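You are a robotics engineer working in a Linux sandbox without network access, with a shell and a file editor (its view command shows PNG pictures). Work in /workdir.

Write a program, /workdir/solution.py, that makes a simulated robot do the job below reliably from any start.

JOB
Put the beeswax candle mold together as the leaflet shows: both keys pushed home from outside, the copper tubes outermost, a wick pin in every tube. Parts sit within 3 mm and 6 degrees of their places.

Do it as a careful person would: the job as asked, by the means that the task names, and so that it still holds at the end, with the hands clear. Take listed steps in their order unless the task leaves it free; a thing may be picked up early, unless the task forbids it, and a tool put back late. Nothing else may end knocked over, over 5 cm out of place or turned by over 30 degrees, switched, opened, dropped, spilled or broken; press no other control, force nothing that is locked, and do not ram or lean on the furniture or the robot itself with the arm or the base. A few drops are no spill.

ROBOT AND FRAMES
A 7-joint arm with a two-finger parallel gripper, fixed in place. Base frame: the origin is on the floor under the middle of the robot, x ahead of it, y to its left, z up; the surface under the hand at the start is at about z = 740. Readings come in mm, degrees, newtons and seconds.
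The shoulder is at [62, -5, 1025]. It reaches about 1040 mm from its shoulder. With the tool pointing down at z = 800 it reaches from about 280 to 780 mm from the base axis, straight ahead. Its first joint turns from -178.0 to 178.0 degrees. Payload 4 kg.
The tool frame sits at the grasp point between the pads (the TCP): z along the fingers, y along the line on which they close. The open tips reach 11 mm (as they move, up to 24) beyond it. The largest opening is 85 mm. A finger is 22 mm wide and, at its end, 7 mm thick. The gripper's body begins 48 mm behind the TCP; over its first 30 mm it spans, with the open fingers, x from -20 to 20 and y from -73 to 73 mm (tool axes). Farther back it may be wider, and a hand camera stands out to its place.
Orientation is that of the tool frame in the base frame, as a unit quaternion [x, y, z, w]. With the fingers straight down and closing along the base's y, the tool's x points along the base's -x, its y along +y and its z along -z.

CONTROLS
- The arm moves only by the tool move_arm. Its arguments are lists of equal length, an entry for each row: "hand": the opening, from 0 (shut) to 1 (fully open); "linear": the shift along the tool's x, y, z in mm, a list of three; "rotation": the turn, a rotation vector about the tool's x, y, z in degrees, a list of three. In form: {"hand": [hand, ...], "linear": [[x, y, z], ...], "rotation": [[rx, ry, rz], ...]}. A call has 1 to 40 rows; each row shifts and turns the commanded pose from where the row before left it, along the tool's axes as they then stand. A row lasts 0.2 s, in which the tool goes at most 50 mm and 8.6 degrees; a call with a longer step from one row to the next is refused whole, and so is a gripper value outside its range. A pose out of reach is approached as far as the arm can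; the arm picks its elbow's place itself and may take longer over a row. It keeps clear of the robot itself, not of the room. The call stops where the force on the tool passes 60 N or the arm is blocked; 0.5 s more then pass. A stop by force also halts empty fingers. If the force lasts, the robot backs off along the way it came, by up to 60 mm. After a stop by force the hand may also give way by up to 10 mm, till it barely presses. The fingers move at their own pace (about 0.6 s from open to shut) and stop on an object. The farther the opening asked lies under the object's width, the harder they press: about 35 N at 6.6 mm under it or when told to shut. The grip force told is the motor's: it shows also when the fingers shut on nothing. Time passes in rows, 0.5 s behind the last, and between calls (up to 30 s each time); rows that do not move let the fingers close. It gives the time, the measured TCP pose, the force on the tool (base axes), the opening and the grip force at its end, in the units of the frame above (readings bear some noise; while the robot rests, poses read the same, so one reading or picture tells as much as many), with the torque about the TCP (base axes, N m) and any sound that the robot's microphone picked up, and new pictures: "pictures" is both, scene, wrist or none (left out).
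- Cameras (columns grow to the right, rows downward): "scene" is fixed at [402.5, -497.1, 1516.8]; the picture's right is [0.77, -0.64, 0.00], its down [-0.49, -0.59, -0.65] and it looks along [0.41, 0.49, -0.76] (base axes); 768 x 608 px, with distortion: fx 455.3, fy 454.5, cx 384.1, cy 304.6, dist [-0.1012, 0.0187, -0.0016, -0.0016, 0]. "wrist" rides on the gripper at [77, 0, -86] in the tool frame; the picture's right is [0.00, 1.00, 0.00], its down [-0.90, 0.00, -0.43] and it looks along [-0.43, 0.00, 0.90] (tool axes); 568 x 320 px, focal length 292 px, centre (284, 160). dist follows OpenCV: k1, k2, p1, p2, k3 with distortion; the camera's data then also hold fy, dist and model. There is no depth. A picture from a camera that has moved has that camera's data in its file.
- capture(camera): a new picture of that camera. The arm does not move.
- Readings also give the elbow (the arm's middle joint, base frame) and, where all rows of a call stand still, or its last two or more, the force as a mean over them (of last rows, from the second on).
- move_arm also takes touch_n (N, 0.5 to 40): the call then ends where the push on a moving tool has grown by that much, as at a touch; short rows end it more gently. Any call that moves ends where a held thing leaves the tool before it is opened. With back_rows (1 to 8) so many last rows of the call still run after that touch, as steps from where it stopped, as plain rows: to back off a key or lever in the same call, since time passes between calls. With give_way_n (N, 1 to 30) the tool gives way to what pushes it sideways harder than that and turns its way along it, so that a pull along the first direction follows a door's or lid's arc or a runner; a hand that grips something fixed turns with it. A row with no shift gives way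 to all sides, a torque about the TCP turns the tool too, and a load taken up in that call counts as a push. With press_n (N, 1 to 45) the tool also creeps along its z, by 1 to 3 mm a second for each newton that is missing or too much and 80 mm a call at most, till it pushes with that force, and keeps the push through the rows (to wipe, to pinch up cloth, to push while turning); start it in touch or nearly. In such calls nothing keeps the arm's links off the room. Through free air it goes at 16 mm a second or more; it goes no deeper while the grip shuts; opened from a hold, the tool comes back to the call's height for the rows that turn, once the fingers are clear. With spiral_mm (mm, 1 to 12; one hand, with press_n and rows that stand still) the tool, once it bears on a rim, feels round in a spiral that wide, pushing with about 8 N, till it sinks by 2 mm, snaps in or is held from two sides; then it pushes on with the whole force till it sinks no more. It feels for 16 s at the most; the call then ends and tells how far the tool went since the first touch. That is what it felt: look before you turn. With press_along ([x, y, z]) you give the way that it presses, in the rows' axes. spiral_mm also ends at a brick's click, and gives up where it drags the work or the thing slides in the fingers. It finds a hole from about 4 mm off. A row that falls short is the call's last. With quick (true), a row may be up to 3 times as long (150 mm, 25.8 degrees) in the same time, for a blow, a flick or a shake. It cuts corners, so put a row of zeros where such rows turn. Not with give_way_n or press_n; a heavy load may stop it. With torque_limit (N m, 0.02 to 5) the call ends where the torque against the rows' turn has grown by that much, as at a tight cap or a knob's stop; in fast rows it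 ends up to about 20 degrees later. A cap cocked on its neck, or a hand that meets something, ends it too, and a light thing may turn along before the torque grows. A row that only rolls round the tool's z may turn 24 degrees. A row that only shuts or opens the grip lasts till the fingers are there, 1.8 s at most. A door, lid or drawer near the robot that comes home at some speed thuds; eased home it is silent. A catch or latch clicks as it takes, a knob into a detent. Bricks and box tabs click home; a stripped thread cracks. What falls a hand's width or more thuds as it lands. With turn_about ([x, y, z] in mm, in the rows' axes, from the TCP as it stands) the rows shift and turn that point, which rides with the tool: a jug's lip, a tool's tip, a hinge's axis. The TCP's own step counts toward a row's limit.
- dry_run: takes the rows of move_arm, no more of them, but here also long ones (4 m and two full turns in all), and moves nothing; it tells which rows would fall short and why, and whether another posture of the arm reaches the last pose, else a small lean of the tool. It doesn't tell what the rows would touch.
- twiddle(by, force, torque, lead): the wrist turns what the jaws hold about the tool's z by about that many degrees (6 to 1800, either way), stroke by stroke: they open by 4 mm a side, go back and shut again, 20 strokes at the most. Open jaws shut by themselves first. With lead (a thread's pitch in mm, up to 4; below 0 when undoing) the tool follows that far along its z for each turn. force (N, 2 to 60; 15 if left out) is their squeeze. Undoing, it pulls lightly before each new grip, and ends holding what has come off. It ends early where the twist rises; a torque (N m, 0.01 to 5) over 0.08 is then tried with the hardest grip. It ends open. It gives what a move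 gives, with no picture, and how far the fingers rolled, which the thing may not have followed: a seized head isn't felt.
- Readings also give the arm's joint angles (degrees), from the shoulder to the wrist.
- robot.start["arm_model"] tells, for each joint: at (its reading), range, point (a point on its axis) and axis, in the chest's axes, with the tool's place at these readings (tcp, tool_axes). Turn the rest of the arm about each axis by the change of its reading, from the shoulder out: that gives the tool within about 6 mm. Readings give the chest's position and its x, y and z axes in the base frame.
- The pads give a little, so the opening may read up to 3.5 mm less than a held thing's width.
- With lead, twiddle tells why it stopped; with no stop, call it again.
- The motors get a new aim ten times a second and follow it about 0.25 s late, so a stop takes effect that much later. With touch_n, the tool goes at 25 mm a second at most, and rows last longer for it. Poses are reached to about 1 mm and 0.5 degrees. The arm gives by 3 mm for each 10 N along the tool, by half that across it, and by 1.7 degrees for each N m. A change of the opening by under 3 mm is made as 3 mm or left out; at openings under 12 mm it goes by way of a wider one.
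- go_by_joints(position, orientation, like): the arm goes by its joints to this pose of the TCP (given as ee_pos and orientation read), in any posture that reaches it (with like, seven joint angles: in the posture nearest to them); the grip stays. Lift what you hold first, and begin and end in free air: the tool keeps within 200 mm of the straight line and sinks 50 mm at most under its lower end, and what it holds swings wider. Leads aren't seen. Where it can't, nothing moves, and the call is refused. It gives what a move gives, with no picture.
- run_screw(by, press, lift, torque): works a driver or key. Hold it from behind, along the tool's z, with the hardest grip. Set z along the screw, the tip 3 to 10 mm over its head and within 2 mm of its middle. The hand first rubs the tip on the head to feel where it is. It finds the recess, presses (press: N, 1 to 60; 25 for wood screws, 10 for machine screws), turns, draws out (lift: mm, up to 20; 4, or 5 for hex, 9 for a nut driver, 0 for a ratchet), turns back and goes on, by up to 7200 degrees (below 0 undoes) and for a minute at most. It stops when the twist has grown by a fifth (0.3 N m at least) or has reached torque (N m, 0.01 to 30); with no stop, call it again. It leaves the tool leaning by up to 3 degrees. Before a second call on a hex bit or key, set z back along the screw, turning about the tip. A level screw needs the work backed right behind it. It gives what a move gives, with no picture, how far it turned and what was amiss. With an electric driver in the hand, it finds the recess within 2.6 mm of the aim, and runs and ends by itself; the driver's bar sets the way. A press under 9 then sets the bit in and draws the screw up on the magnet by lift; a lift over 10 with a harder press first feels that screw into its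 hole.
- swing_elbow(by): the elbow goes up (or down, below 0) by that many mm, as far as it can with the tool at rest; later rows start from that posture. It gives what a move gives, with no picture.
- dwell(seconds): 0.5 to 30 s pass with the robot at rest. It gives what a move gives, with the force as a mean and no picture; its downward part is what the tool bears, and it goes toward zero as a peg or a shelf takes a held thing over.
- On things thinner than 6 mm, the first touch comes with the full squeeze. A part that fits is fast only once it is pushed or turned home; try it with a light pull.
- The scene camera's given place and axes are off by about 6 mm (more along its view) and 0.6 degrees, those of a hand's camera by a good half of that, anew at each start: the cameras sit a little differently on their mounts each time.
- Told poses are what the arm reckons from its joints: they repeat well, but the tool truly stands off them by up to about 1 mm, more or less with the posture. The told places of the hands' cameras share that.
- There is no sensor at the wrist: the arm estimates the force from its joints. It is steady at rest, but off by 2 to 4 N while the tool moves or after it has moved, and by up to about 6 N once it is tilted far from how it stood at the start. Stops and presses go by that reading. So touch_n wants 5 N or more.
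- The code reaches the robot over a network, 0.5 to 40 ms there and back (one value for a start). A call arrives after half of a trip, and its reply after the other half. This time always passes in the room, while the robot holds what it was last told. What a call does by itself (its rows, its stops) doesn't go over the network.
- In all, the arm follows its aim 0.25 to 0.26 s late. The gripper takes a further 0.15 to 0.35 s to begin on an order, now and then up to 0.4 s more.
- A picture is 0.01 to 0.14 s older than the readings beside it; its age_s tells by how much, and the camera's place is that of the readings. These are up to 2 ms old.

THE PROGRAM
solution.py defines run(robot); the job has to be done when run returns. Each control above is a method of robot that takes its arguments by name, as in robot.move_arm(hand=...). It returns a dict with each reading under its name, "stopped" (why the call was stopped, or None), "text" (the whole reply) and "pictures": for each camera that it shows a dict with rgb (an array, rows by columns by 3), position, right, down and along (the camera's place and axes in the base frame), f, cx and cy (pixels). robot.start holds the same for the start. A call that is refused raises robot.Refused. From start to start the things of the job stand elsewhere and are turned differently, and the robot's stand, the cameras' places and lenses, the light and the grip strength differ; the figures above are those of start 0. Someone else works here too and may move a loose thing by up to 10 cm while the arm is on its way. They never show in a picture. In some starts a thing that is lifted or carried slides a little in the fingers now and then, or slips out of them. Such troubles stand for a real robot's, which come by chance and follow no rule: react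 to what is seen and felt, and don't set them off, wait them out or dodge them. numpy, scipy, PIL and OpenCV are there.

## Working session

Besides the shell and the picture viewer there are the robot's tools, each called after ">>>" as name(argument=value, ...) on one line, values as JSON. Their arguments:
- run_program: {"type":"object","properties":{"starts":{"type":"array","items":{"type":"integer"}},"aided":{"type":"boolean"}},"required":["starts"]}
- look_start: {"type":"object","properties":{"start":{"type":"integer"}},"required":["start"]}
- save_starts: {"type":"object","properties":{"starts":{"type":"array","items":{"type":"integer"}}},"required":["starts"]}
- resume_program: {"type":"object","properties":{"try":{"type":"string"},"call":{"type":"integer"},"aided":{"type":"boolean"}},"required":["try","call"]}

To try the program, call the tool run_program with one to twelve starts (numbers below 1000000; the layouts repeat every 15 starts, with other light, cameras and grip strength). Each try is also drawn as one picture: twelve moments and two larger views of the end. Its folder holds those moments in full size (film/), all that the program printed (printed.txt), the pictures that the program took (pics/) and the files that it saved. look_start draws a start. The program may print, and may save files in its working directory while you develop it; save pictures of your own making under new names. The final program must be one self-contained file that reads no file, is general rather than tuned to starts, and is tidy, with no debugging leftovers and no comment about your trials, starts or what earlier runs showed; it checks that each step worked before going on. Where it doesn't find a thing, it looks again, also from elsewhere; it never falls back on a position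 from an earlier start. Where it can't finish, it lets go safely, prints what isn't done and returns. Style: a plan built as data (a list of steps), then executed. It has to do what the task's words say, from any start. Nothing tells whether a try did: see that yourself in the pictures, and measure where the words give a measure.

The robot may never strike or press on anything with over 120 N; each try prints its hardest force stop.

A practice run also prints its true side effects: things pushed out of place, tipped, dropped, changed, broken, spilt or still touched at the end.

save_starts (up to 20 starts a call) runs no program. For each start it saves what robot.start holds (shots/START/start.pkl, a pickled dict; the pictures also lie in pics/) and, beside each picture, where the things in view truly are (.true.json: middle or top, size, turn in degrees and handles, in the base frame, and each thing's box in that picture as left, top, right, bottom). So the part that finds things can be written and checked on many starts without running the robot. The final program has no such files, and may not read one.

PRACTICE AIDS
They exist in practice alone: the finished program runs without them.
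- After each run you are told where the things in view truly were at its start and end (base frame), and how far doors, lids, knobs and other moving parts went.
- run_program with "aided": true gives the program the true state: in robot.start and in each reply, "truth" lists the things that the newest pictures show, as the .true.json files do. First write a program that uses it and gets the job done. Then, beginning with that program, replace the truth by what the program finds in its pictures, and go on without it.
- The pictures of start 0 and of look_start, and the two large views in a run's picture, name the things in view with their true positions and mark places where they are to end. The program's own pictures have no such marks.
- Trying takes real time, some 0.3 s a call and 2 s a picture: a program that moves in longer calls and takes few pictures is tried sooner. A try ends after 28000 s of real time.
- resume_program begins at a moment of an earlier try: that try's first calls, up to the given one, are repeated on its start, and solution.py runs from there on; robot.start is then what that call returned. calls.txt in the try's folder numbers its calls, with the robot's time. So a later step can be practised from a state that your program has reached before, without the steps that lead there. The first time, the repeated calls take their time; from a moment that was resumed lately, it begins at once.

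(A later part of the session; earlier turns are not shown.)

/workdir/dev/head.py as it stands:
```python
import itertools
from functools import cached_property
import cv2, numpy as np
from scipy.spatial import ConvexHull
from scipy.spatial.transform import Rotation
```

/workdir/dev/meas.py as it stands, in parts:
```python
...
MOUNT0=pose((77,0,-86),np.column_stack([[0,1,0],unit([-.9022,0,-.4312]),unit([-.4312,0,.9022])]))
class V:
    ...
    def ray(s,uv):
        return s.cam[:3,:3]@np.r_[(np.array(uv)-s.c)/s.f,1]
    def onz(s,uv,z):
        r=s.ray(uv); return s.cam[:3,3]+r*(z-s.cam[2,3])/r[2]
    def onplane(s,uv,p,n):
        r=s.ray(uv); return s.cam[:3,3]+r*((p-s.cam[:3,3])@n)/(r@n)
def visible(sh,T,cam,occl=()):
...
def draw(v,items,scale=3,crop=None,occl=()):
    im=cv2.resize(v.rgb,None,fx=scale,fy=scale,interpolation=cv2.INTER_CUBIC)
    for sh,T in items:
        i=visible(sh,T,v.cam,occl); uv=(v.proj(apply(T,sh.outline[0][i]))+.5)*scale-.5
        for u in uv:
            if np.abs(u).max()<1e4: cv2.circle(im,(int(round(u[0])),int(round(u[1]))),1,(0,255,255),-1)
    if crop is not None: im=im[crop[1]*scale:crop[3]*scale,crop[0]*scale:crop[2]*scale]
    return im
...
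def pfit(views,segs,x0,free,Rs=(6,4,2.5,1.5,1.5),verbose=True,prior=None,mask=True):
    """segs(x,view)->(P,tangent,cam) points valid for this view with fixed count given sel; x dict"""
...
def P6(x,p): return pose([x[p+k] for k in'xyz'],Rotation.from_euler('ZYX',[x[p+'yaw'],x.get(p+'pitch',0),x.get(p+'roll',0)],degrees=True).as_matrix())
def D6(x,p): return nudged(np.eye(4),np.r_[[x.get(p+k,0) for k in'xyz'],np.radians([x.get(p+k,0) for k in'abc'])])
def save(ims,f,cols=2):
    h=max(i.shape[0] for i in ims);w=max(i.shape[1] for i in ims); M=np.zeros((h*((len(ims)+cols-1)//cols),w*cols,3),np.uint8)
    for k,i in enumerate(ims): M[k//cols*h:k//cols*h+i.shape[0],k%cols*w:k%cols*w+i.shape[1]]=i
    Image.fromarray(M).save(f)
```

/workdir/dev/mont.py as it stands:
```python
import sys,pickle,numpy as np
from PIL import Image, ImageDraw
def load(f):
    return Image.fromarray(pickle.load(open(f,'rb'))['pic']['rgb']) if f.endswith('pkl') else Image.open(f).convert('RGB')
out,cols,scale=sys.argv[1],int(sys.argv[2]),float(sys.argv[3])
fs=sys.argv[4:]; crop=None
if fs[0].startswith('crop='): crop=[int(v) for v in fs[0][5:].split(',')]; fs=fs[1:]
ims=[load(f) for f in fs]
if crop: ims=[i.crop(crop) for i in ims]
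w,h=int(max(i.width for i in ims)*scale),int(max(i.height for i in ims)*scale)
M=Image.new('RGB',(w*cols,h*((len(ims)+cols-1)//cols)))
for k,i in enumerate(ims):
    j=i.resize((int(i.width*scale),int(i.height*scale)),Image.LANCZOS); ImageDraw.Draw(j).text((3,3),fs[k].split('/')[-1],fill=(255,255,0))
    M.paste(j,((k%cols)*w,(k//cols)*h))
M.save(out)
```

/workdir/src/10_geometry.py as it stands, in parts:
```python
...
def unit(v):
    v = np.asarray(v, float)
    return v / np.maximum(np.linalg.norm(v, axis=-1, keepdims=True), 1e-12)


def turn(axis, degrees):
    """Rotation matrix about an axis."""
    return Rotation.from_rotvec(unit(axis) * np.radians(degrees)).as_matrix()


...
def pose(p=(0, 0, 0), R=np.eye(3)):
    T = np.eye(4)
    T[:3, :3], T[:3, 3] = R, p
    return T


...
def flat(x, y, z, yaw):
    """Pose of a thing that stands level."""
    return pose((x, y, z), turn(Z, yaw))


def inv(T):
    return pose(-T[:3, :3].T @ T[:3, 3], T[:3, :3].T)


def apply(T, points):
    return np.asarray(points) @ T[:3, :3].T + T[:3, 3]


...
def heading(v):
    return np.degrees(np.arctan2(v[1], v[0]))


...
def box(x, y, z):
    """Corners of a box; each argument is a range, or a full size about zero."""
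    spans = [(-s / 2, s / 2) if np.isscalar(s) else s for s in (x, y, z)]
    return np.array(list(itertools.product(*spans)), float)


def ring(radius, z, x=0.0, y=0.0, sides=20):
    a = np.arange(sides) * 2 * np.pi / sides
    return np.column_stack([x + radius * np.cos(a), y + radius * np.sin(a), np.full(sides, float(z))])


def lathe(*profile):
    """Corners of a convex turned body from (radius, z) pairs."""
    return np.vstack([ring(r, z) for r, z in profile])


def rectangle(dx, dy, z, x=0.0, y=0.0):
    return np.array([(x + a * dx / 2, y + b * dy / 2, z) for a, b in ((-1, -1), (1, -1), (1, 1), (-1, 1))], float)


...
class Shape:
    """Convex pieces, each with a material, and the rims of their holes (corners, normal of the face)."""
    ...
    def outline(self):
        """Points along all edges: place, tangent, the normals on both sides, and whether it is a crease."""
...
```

```bash
cd /workdir; cat >> dev/meas.py <<'E'
def load0(names,R='/workdir/runs/005_start0/'):
    c=pickle.load(open('/workdir/dev/cal0.pkl','rb')); out=[]
    for n in names.split():
        v=V(R+n+'.pkl'); v.cam=v.tool@MOUNT0@D6(c,'m'); out.append(v)
    return out
def tri(*obs):
    A=0;b=0
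    for v,uv in obs:
        d=unit(v.ray(uv)); M=np.eye(3)-np.outer(d,d); A=A+M; b=b+M@v.cam[:3,3]
    return np.linalg.solve(A,b)
def shapefit(views,make,x,free,p='p',Rs=(4,2.5,1.5,1.5),occl=(),mask=True):
    """make(x)->Shape; edges matched by index through linearisation"""
    sh0=make(x); edges=lambda sh:[e for s in sh.solids for e in s.edges]
    # express samples as convex combinations of piece corners
    def raw(x): return np.vstack([c for _,c in make(x,True)[0]]+[c for c,_ in make(x,True)[1]])
    C=raw(x); P,t=sh0.outline[:2]; ia=[];ib=[];u=[]
    E=[(a,b) for a,b,_,_ in edges(sh0)]+[(a,b) for c,_ in sh0.rims for a,b in zip(c,np.roll(c,-1,0))]
    A=np.array([e[0] for e in E]);B=np.array([e[1] for e in E]);D=B-A
    for q,tt in zip(P,t):
        s=np.clip(((q-A)*D).sum(1)/(D*D).sum(1),0,1); k=(np.linalg.norm(A+s[:,None]*D-q,axis=1)+np.linalg.norm(unit(D)-tt,axis=1)).argmin()
        ia.append(np.linalg.norm(C-A[k],axis=1).argmin());ib.append(np.linalg.norm(C-B[k],axis=1).argmin());u.append(s[k])
    u=np.array(u)[:,None]
    def segs(x,v,first):
        C=raw(x); T=P6(x,p); Q=C[ia]*(1-u)+C[ib]*u; vis=None
        if first: vis=np.zeros(len(Q),bool); vis[visible(sh0,T,v.cam,occl)]=True
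        return apply(T,Q),unit(C[ib]-C[ia])@T[:3,:3].T,v.cam,vis
    return pfit(views,segs,x,free,Rs,mask=mask)
def maker(f):
    def m(x,raw=False):
        r=f(x); return r if raw else Shape(*r,step=2.0)
    return m
E
cat > dev/m2.py <<'E'
exec(open('/workdir/dev/meas.py').read())
# top
vs=load0('top0 top1 strip0 strip1')
top=maker(lambda x:([('w',box(x['L'],x['W'],x['H']))],[(rectangle(x['sl'],x['sw'],x['H']/2,s*x['cx']),Z) for s in(-1,1)]+[(ring(x['r'],x['H']/2,k*x['pitch'],sides=32),Z) for k in np.arange(6)-2.5]))
x=dict(px=572,py=544,pz=759,pyaw=17,ppitch=4.5,proll=0,L=290,W=56,H=14,sl=15.5,sw=37.5,cx=118,r=11.7,pitch=32)
x=shapefit(vs,top,x,'px py pz pyaw ppitch proll'.split(),Rs=(8,5,3,2))
x=shapefit(vs,top,x,'px py pz pyaw ppitch proll W sl sw cx r pitch'.split())
ims=[draw(vs[0],[(top(x),P6(x,'p'))],2)]
vs=load0('strip0 strip1 top1 end3')
strip=maker(lambda x:([('w',box(x['L'],x['W'],x['H']))],[(ring(x['r'],x['H']/2,k*x['pitch'],sides=32),Z) for k in np.arange(6)-2.5]))
x=dict(px=627,py=427,pz=758,pyaw=0,L=196,W=30,H=20,r=9.5,pitch=32)
x=shapefit(vs[:2],strip,x,'px py pz pyaw W r pitch'.split())
ims+=[draw(vs[0],[(strip(x),P6(x,'p'))],2)]
save(ims,'v/a.png',1)
v=load0('strip1')[0]
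for n,uv,z in [('tray',(1100-965,1000-544),748),('tray',(1658-965,611-544),748),('rail',(1552-965,618-544),757),('rail',(1568-965,734-544),757),('rail',(1183-965,736-544),757),('sock',(1302-965,911-544),766),('sock',(1425-965,988-544),766),('sock',(1501-965,911-544),766)]:
    print(n,v.onz(np.array(uv)/1.7-.5,z))
E
python3 dev/m2.py; R=runs/005_start0; python3 dev/mont.py v/b.png 2 5 crop=200,110,370,220 $R/key[123].pkl;python3 dev/mont.py v/c.png 3 3.6 crop=170,0,340,250 $R/end[023].pkl
```

```text
{'px': 572.06, 'py': 543.89, 'pz': 758.71, 'pyaw': 16.55, 'ppitch': 3.97, 'proll': -3.38} med 0.154 2364
{'px': 572.09, 'py': 543.86, 'pz': 758.72, 'pyaw': 16.54, 'ppitch': 3.99, 'proll': -3.2, 'W': 55.79, 'sl': 15.48, 'sw': 37.47, 'cx': 118.03, 'r': 11.79, 'pitch': 32.01} med 0.127 2360
{'px': 627.13, 'py': 425.63, 'pz': 758.17, 'pyaw': 0.06, 'W': 29.8, 'r': 9.71, 'pitch': 32.03} med 0.145 950
tray [437.97 330.03 748.  ]
tray [736.4  537.75 748.  ]
rail [678.41 530.66 757.  ]
rail [686.6  470.97 757.  ]
rail [487.6  470.27 757.  ]
sock [552.24 381.45 766.  ]
sock [613.58 343.32 766.  ]
sock [651.32 381.65 766.  ]
```

View /workdir/v/b.png

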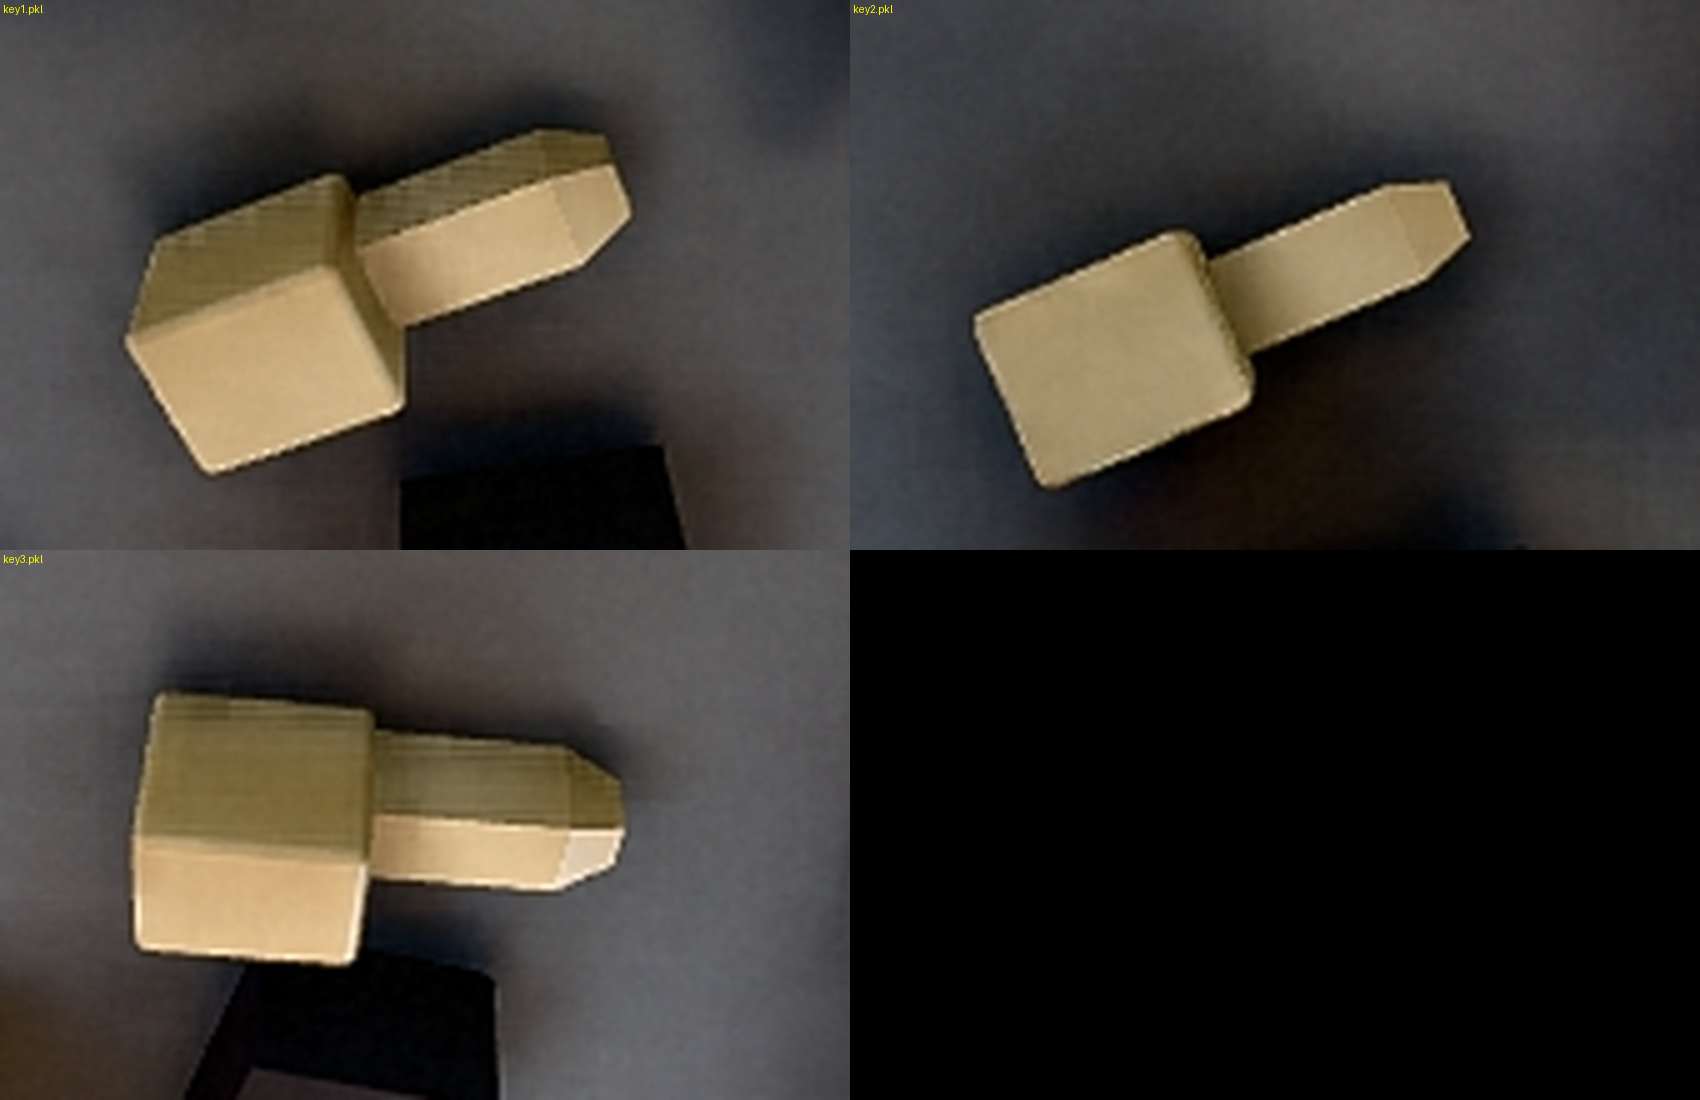

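View /workdir/v/c.png

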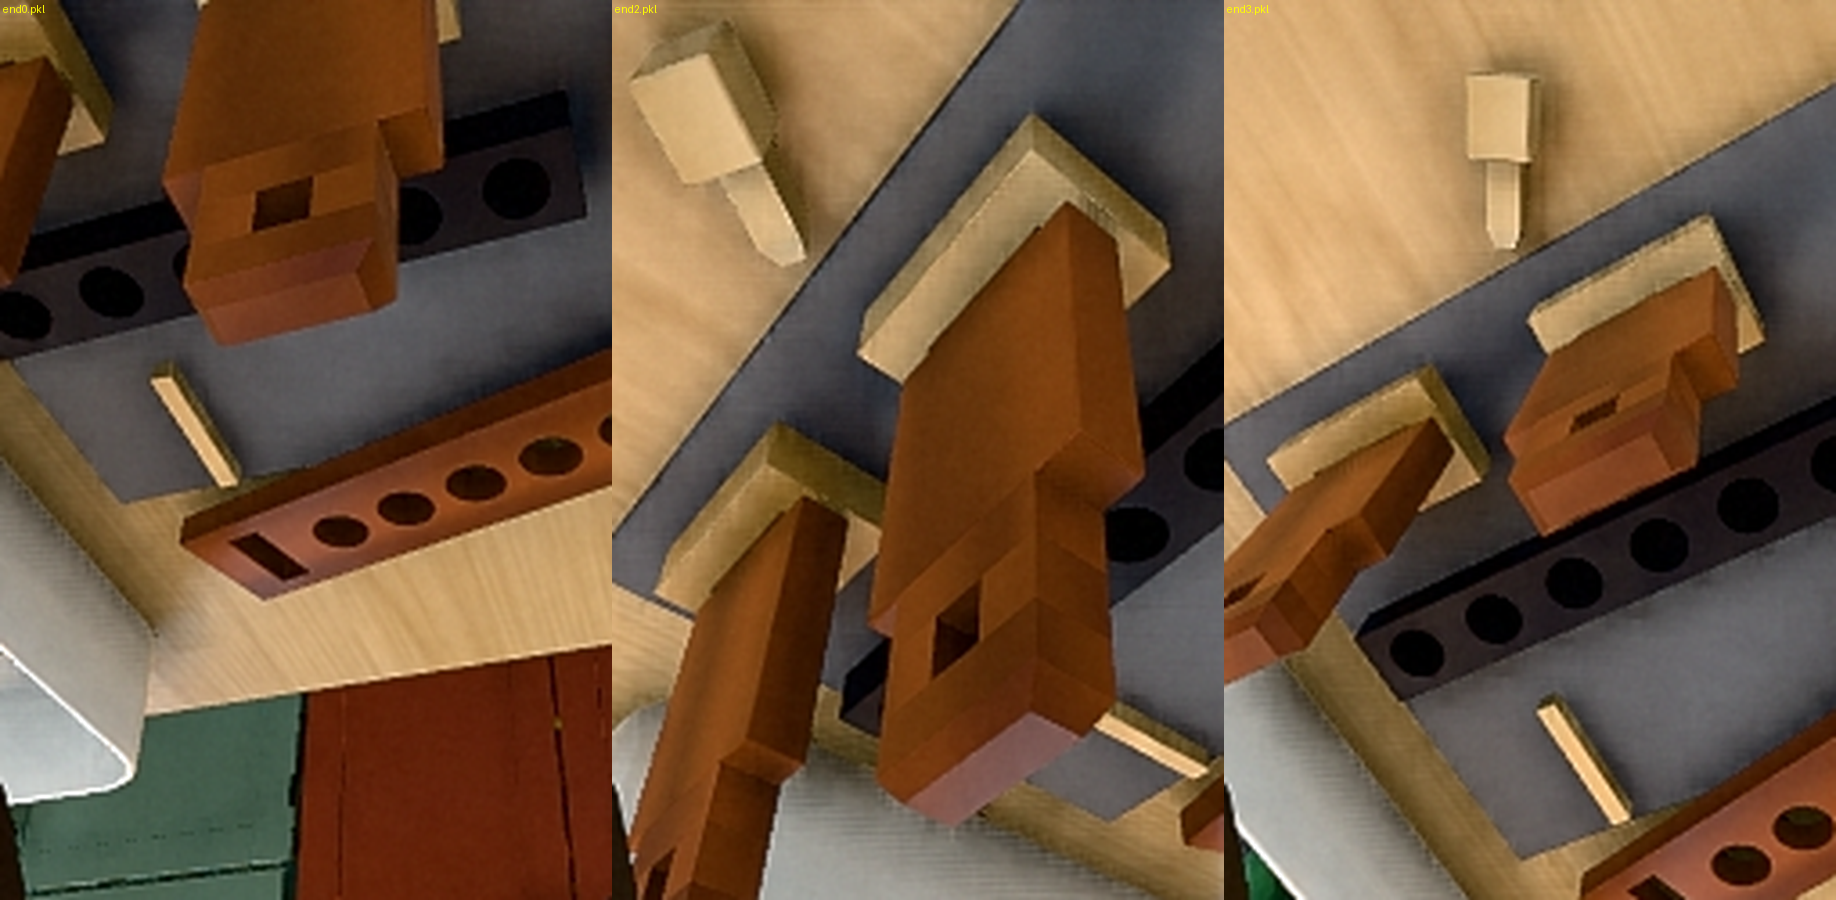

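```bash
cd /workdir; cat > dev/m3.py <<'E'
exec(open('/workdir/dev/meas.py').read())
ims=[]
vs=load0('key1 key2 key3')
def keyf(x):
    return ([('k',box((x['h0'],24),x['hw'],(-10,x['ht']))),('k',np.vstack([box((x['t1'],x['h0']+1),x['sw'],(x['sb'],x['st'])),box((x['t0'],x['t0']+1e-3),x['tw'],(x['tb'],x['tt']))[:4]]))],[])
key=maker(keyf)
x=dict(px=496,py=417,pz=758,pyaw=-77,h0=4,hw=18,ht=10,t1=-18,t0=-24,sw=10,sb=-10,st=2,tw=6,tb=-8,tt=0)
x=shapefit(vs,key,x,'px py pyaw'.split(),Rs=(6,4,3))
x=shapefit(vs,key,x,'px py pyaw h0 hw ht t1 t0 sw sb st tw tb tt'.split(),Rs=(3,2,1.5,1.5))
ims+=[draw(v,[(key(x),P6(x,'p'))],4,(200,110,370,220)) for v in vs[:2]]
vs=load0('end0 end1 end2 end3')
def endf(x):
    return ([('w',box(x['T'],x['W'],(x['z0'],x['z1']))),('w',np.vstack([box(x['T'],x['tw'],(x['z1']-1,x['z2'])),rectangle(x['cx'],x['cy'],67)]))],
      [(np.array([(s*x['T']/2,a*x['hw']/2,z) for a,z in((-1,x['h0']),(1,x['h0']),(1,x['h1']),(-1,x['h1']))]),s*X) for s in(-1,1)])
end=maker(endf)
x=dict(px=580,py=363,pz=816,pyaw=-90,T=14,W=56,z0=-49,z1=25,tw=36,z2=61,cx=9,cy=31,hw=11,h0=39,h1=52)
v=vs[2]
for n,uv in dict(sh=(1081-612,431),sh2=(1037-612,476),ch=(1031-612,680),h0=(983-612,553),h1=(933-612,676),lo=(1066-612,201)).items():
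    print(n,v.onplane(np.array(uv)/3.6+[170,0]-.5,np.array([0,356,0]),Y)-[580,363,816])
x=shapefit(vs,end,x,'px py pz pyaw'.split(),Rs=(5,3))
x=shapefit(vs,end,x,'px py pz pyaw T W z0 z1 tw z2 cx cy hw h0 h1'.split(),Rs=(5,3,2,1.5,1.5))
ims+=[draw(v,[(end(x),P6(x,'p'))],3,(170,0,400,250)) for v in vs[::2]]
save(ims,'v/a.png',2)
# tube
vs=load0('tube0 tube1')
tube=maker(lambda x:([('p',lathe((x['R'],54),(x['R'],x['z1']))),('p',lathe((x['r1'],x['z1']+1),(x['r2'],x['z2']),(x['r3'],-54)))],[]))
x=dict(px=472,py=-28,pz=751,pyaw=0,ppitch=86.5,R=14,z1=39,r1=10,r2=9.5,z2=-38,r3=3)
v=vs[1]; a=v.onz((665/1.7,300/1.7),751);b=v.onz((285/1.7,252/1.7),754);print(a,b,np.linalg.norm(a-b)); x['pyaw']=heading(b-a)
x=shapefit(vs,tube,x,'px py pz pyaw ppitch'.split(),Rs=(6,4,3))
x=shapefit(vs,tube,x,'px py pz pyaw ppitch R z1 r1 r2 z2 r3'.split(),Rs=(3,2,1.5))
ims=[draw(v,[(tube(x),P6(x,'p'))],3,(140,90,420,220)) for v in vs]
vs=load0('tube2 pin0 rack0 rack1')
tube=maker(lambda x:([('p',lathe((x['R'],54),(x['R'],x['z1']))),('p',lathe((x['r1'],x['z1']+1),(x['r2'],-15)))],[(ring(x['ri'],54),Z)]))
y=dict(x,px=571,py=-194,pz=802,pyaw=0,ppitch=0,proll=0,ri=9.5)
y=shapefit(vs,tube,y,'px py pz ppitch proll R z1 r1 r2 ri'.split(),Rs=(3,2,1.5))
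# pin
vs=load0('pin0 pin1 rack0 rack1')
def pinf(x):
    fins=[]
    for a in(0,90):
        fins+=[('b',box(26,x['ft'],(x['f0'],x['f1']))@turn(Z,a)),('b',np.vstack([box(x['gw'],x['ft'],(x['g1'],x['f0']+.5)),rectangle(x['gv'],x['ft'],x['g0'])])@turn(Z,a))]
    return([('r',lathe((x['r0'],55.5),(x['R'],x['z0']),(x['R'],x['z1']))),('s',lathe((x['rr'],x['z1']+1),(x['rr'],10)))]+fins,[])
pin=maker(pinf)
x=dict(px=648,py=-121,pz=803.5,pyaw=3,ppitch=0,proll=0,r0=6,R=8,z0=51,z1=33,rr=1.5,ft=2.4,f0=30,f1=33,gw=17,g1=27,gv=8,g0=22)
x=shapefit(vs,pin,x,'px py pz pyaw ppitch proll'.split(),Rs=(5,3))
x=shapefit(vs,pin,x,'px py pz pyaw ppitch proll r0 R z0 z1 rr ft f0 f1 gw g1 gv g0'.split(),Rs=(3,2,1.5))
ims+=[draw(vs[0],[(pin(x),P6(x,'p'))],5,(240,90,408,210)),draw(vs[3],[(pin(x),P6(x,'p'))],5,(320,80,488,200))]
save(ims,'v/b.png',2)
# rack
vs=load0('tube2 pin0 pin1 rack0 rack1 tube1')
vs=vs[:5]
def rackf(x):
    return([('t',box(x['TL'],x['TW'],(0,8))+[x['tx'],0,0]),('w',box((x['a0'],x['a1']),x['aw'],(7,x['ah']))),('w',box((x['b0'],x['b1']),x['bw'],(7,x['bh'])))],
     [(ring(x['hr'],x['ah'],-70+i*x['dx'],j*x['dy']),Z) for i in(0,1) for j in(-1,0,1)]+[(ring(x['pr'],x['bh'],x['qx']+i*65,j*70,sides=10),Z) for i in(0,1) for j in(-1,0,1)])
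v0,v1=vs[3],vs[4]
T=flat(506,-198,740,3)@pose((70,0,0))
for n,a,b in[('a',(276,1220),(1179,1205)),('a',(468,1210),(1434,1192)),('b',(527,1203),(1507,1204)),('b',(713,1191),(1760,1191)),('t',(283,1213),(1179,1151)),('t',(698,1188),(1752,1120)),('q',(677,1238),(1694,1247))]:
    print(n,apply(inv(T),tri((v0,(np.array(a)-[0,1088])/1.7-.5),(v1,(np.array(b)-[965,1088])/1.7-.5))))
E
python3 dev/m3.py
```

```text
{'px': 496.69, 'py': 416.44, 'pyaw': -76.09} med 1.112 319
{'px': 497.58, 'py': 416.08, 'pyaw': -77.32, 'h0': 3.04, 'hw': 18.05, 'ht': 9.26, 't1': -17.79, 't0': -24.34, 'sw': 10.32, 'sb': -9.93, 'st': 1.09, 'tw': 5.27, 'tb': -8.26, 'tt': -1.59} med 0.199 285
sh [-23.9   -7.    22.64]
sh2 [-13.79  -7.    23.8 ]
ch [-12.34  -7.    63.23]
h0 [-0.8  -7.   30.56]
h1 [10.31 -7.   48.32]
lo [-23.29  -7.   -53.79]
{'px': 582.65, 'py': 361.27, 'pz': 815.94, 'pyaw': -89.53} med 0.304 1024
{'px': 582.7, 'py': 361.25, 'pz': 816.21, 'pyaw': -89.55, 'T': 13.83, 'W': 55.66, 'z0': -51.06, 'z1': 24.82, 'tw': 36.36, 'z2': 62.43, 'cx': 8.88, 'cy': 27.99, 'hw': 11.35, 'h0': 38.25, 'h1': 51.08} med 0.209 1027
[524.94 -16.23 751.  ] [417.13 -41.15 754.  ] 110.68635881105666
{'px': 471.59, 'py': -28.32, 'pz': 751.45, 'pyaw': -167.71, 'ppitch': 87.64} med 0.771 325
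{'px': 472.02, 'py': -28.38, 'pz': 751.22, 'pyaw': -167.81, 'ppitch': 86.35, 'R': 14.18, 'z1': 39.97, 'r1': 11.17, 'r2': 9.34, 'z2': -38.07, 'r3': 3.57} med 0.121 324
{'px': 571.2, 'py': -194.7, 'pz': 802.0, 'ppitch': 0.06, 'proll': 0.31, 'R': 14.33, 'z1': 40.29, 'r1': 10.81, 'r2': 9.5, 'ri': 10.13} med 0.273 454
{'px': 648.81, 'py': -122.05, 'pz': 803.14, 'pyaw': 3.14, 'ppitch': 0.97, 'proll': 1.24} med 0.795 395
{'px': 648.67, 'py': -121.86, 'pz': 803.41, 'pyaw': 3.38, 'ppitch': 1.27, 'proll': 1.38, 'r0': 5.68, 'R': 7.37, 'z0': 52.26, 'z1': 31.35, 'rr': 1.61, 'ft': 2.36, 'f0': 32.42, 'f1': 32.99, 'gw': 16.99, 'g1': 29.18, 'gv': 5.93, 'g0': 22.3} med 0.264 398
a [-94.66  94.13  42.99]
a [21.82 94.07 41.21]
b [54.83 94.39 55.99]
b [160.45  95.32  55.99]
t [-105.49  103.48    4.05]
t [174.37 104.92   4.26]
q [139.97  70.3   57.63]
```

View /workdir/v/a.png

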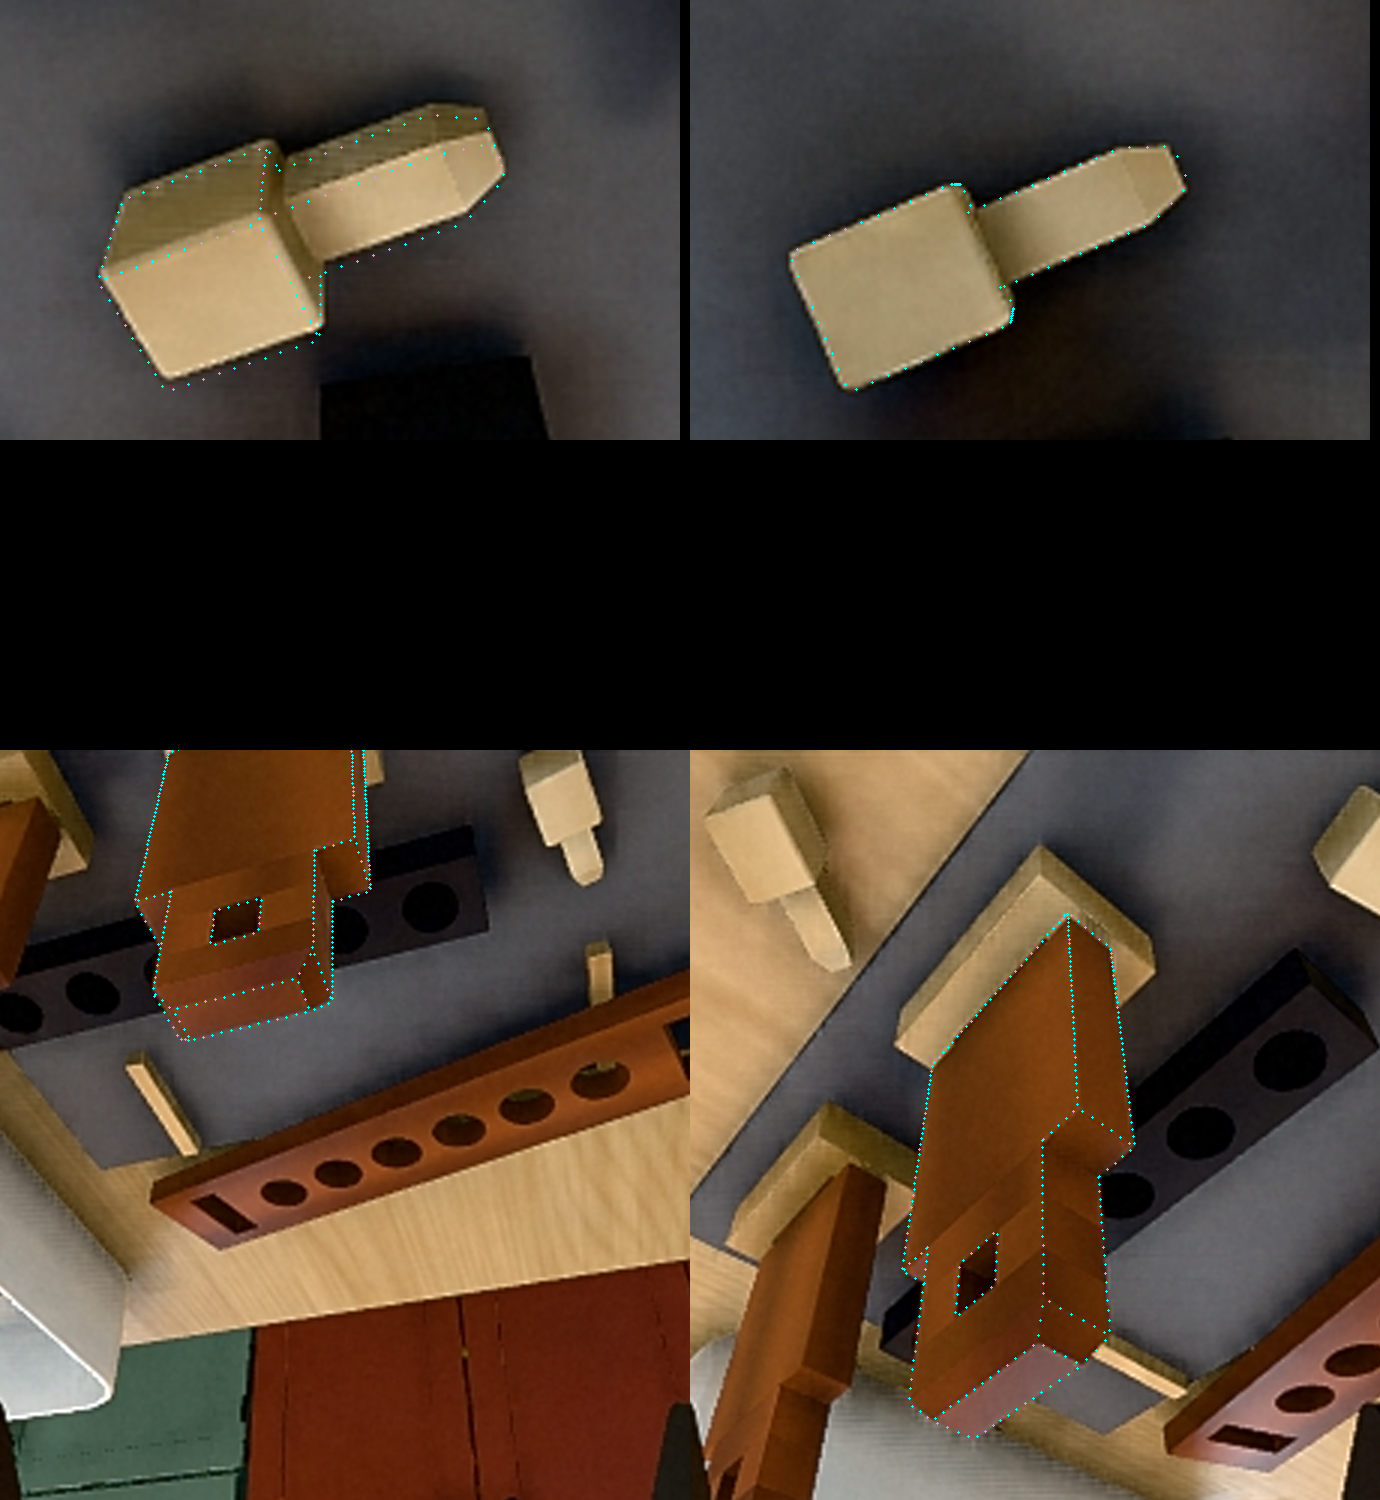

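View /workdir/v/b.png

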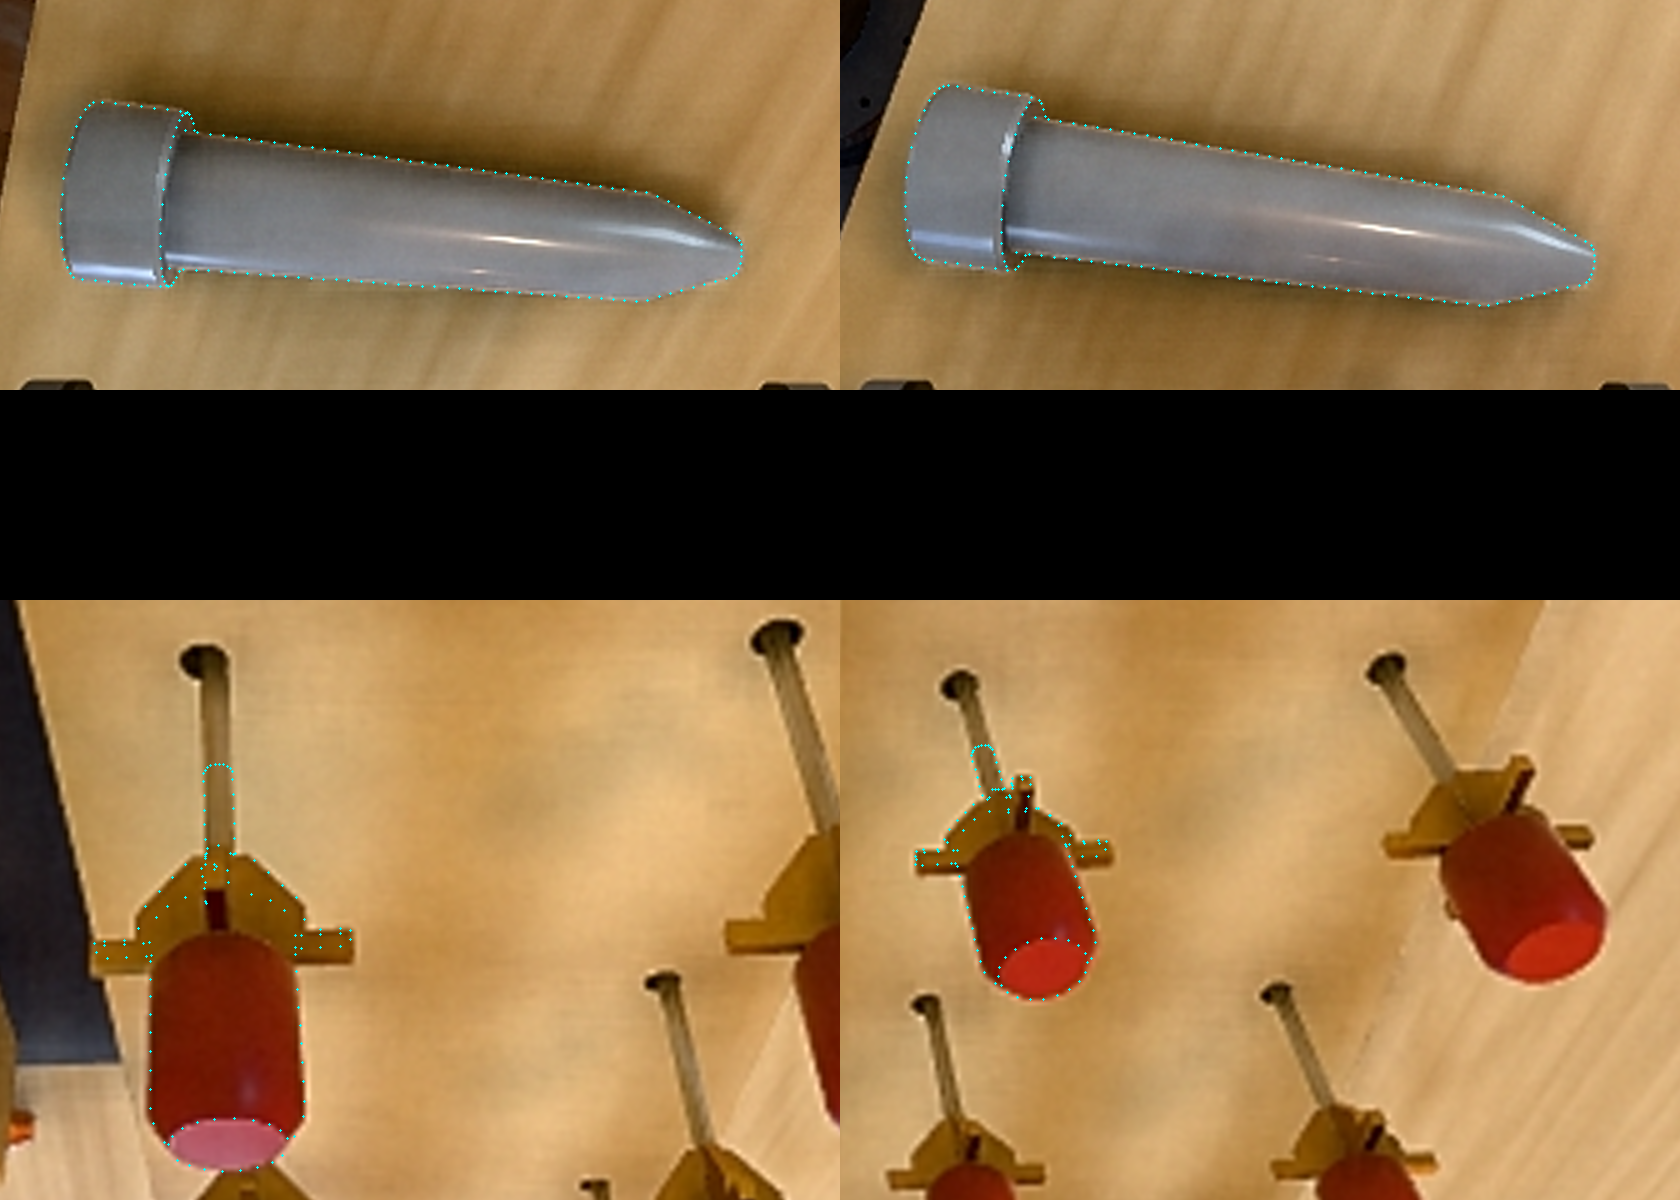

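```bash
cd /workdir; cat > dev/m4.py <<'E'
exec(open('/workdir/dev/meas.py').read())
vs=load0('key2 key3 end2 strip1 strip0')
def keyf(x):
    return ([('k',box((x['h0'],24),x['hw'],(-10,x['ht']))),('k',np.vstack([box((x['t1'],x['h0']+1),x['sw'],(x['sb'],x['st'])),box((x['t0'],x['t0']+1e-3),x['tw'],(x['tb'],x['tt']))[:4]]))],[])
key=maker(keyf)
x=dict(px=497.5,py=416,pz=758,pyaw=-77,h0=3,hw=18,ht=10,t1=-18,t0=-24,sw=10,sb=-10,st=2,tw=6,tb=-8,tt=-1)
x=shapefit(vs[:2],key,x,'px py pyaw'.split(),Rs=(3,2))
x=shapefit(vs[:2],key,x,'px py pyaw h0 hw ht t1 t0 sw sb st tw tb tt'.split(),Rs=(2,1.5,1.5))
x=shapefit(vs,key,x,'px py pyaw h0 hw ht t1 t0 sw sb st tw tb tt'.split(),Rs=(2,1.5,1.5))
vs=load0('pin0 pin1 rack0 rack1')
def pinf(x):
    fins=[]
    for a in(0,90):
        fins+=[('b',box(26,x['ft'],(x['f0'],x['f1']))@turn(Z,a)),('b',np.vstack([box(x['gw'],x['ft'],(x['g1'],x['f0']+.5)),rectangle(x['gv'],x['ft'],x['g0'])])@turn(Z,a))]
    return([('r',lathe((x['r0'],55.5),(x['R'],x['z0']),(x['R'],x['z1']))),('s',lathe((x['rr'],x['z1']+1),(x['rr'],-5)))]+fins,[])
pin=maker(pinf)
x=dict(px=648.7,py=-121.9,pz=803.4,pyaw=3,ppitch=1.27,proll=1.38,r0=5.7,R=7.4,z0=52.3,z1=33,rr=1.5,ft=2.4,f0=30,f1=33,gw=18.5,g1=26,gv=5,g0=17)
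x=shapefit(vs,pin,x,'px py pz pyaw ppitch proll r0 R z0 z1 rr ft f0 f1 gw g1 gv g0'.split(),Rs=(2,1.5,1.5))
ims=[draw(vs[0],[(pin(x),P6(x,'p'))],5,(250,110,320,210))]
vs=load0('tube2 pin0 pin1 rack0 rack1')
def rackf(x):
    return([('t',box(x['TL'],x['TW'],(0,8))),('w',box((x['a0'],x['a1']),x['aw'],(7,x['ah']))),('w',box((x['b0'],x['b1']),x['bw'],(7,x['bh'])))],
     [(ring(x['hr'],x['ah'],x['hx']+i*65,j*70),Z) for i in(0,1) for j in(-1,0,1)]+[(ring(x['pr'],x['bh'],x['qx']+i*65,j*70,sides=10),Z) for i in(0,1) for j in(-1,0,1)])
rack=maker(rackf)
T=flat(506,-198,740,3)@pose((105,0,0))
x=dict(px=T[0,3],py=T[1,3]-.6,pz=740,pyaw=3,TL=280,TW=210,a0=-130,a1=-14,aw=190,ah=42,b0=20,b1=125,bw=190,bh=57,hr=10.5,hx=-105,pr=2.5,qx=40)
x=shapefit(vs,rack,x,'px py pyaw TL TW a0 a1 aw ah b0 b1 bw bh hr hx pr qx'.split(),Rs=(5,3,2,1.5))
ims+=[draw(vs[4],[(rack(x),P6(x,'p'))],2,(80,0,500,280))]
vs=load0('strip0 strip1 end3 end2 top1 key2')
def trayf(x):
    return([('t',box(x['TL'],x['TW'],(0,8)))]+[('w',box(x['sl'],x['sw'],(7,x['sh']))+[x['sx']+s*50,x['sy'],0]) for s in(-1,1)]+[('w',box(x['rw'],x['rl'],(7,x['rh']))+[x['rx']+s*x['rd'],x['ry'],0]) for s in(-1,1)],[])
tray=maker(trayf)
x=dict(px=587,py=434,pz=740,pyaw=0,TL=300,TW=208,sl=61,sw=38,sh=25,sx=46,sy=-72,rw=8,rl=60,rh=17,rx=0,ry=67,rd=95)
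x=shapefit(vs,tray,x,'px py pyaw TL TW sl sw sh sx sy rw rl rh rx ry rd'.split(),Rs=(4,3,2,1.5))
save(ims,'v/a.png',2)
# fingers
R='/workdir/runs/003_start0/'
c=pickle.load(open('/workdir/dev/cal0.pkl','rb'))
print(MOUNT0@D6(c,'m'))
E
python3 dev/m4.py; python3 dev/mont.py v/b.png 3 1.6 crop=84,170,484,320 runs/003_start0/w{85,60,40,20,10,0}.pkl
```

```text
{'px': 497.46, 'py': 416.04, 'pyaw': -77.28} med 0.433 195
{'px': 497.58, 'py': 416.03, 'pyaw': -77.42, 'h0': 3.05, 'hw': 18.02, 'ht': 9.38, 't1': -17.89, 't0': -24.08, 'sw': 10.32, 'sb': -9.96, 'st': 1.1, 'tw': 5.93, 'tb': -8.05, 'tt': -1.08} med 0.157 194
{'px': 497.37, 'py': 415.94, 'pyaw': -77.69, 'h0': 2.85, 'hw': 17.78, 'ht': 9.41, 't1': -18.1, 't0': -23.78, 'sw': 10.36, 'sb': -9.78, 'st': 1.19, 'tw': 5.93, 'tb': -7.86, 'tt': -0.98} med 0.28 528
{'px': 648.71, 'py': -122.09, 'pz': 803.5, 'pyaw': 3.44, 'ppitch': 1.2, 'proll': 1.03, 'r0': 5.6, 'R': 7.38, 'z0': 52.28, 'z1': 33.42, 'rr': 1.55, 'ft': 2.38, 'f0': 32.32, 'f1': 32.83, 'gw': 16.9, 'g1': 30.06, 'gv': 1.94, 'g0': 14.49} med 0.252 436
{'px': 611.15, 'py': -192.73, 'pyaw': 3.28, 'TL': 279.46, 'TW': 209.37, 'a0': -130.16, 'a1': -15.04, 'aw': 190.23, 'ah': 43.56, 'b0': 20.04, 'b1': 125.39, 'bw': 190.39, 'bh': 57.9, 'hr': 11.31, 'hx': -105.1, 'pr': 2.77, 'qx': 40.2} med 0.204 3673
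{'px': 587.17, 'py': 433.63, 'pyaw': 0.07, 'TL': 299.07, 'TW': 209.12, 'sl': 60.0, 'sw': 37.9, 'sh': 26.06, 'sx': 44.91, 'sy': -72.01, 'rw': 7.76, 'rl': 59.54, 'rh': 16.54, 'rx': 0.04, 'ry': 67.0, 'rd': 96.12} med 0.246 3193
[[ -0.    -0.9   -0.43  76.63]
 [  1.    -0.    -0.     1.19]
 [  0.    -0.43   0.9  -80.69]
 [  0.     0.     0.     1.  ]]
```

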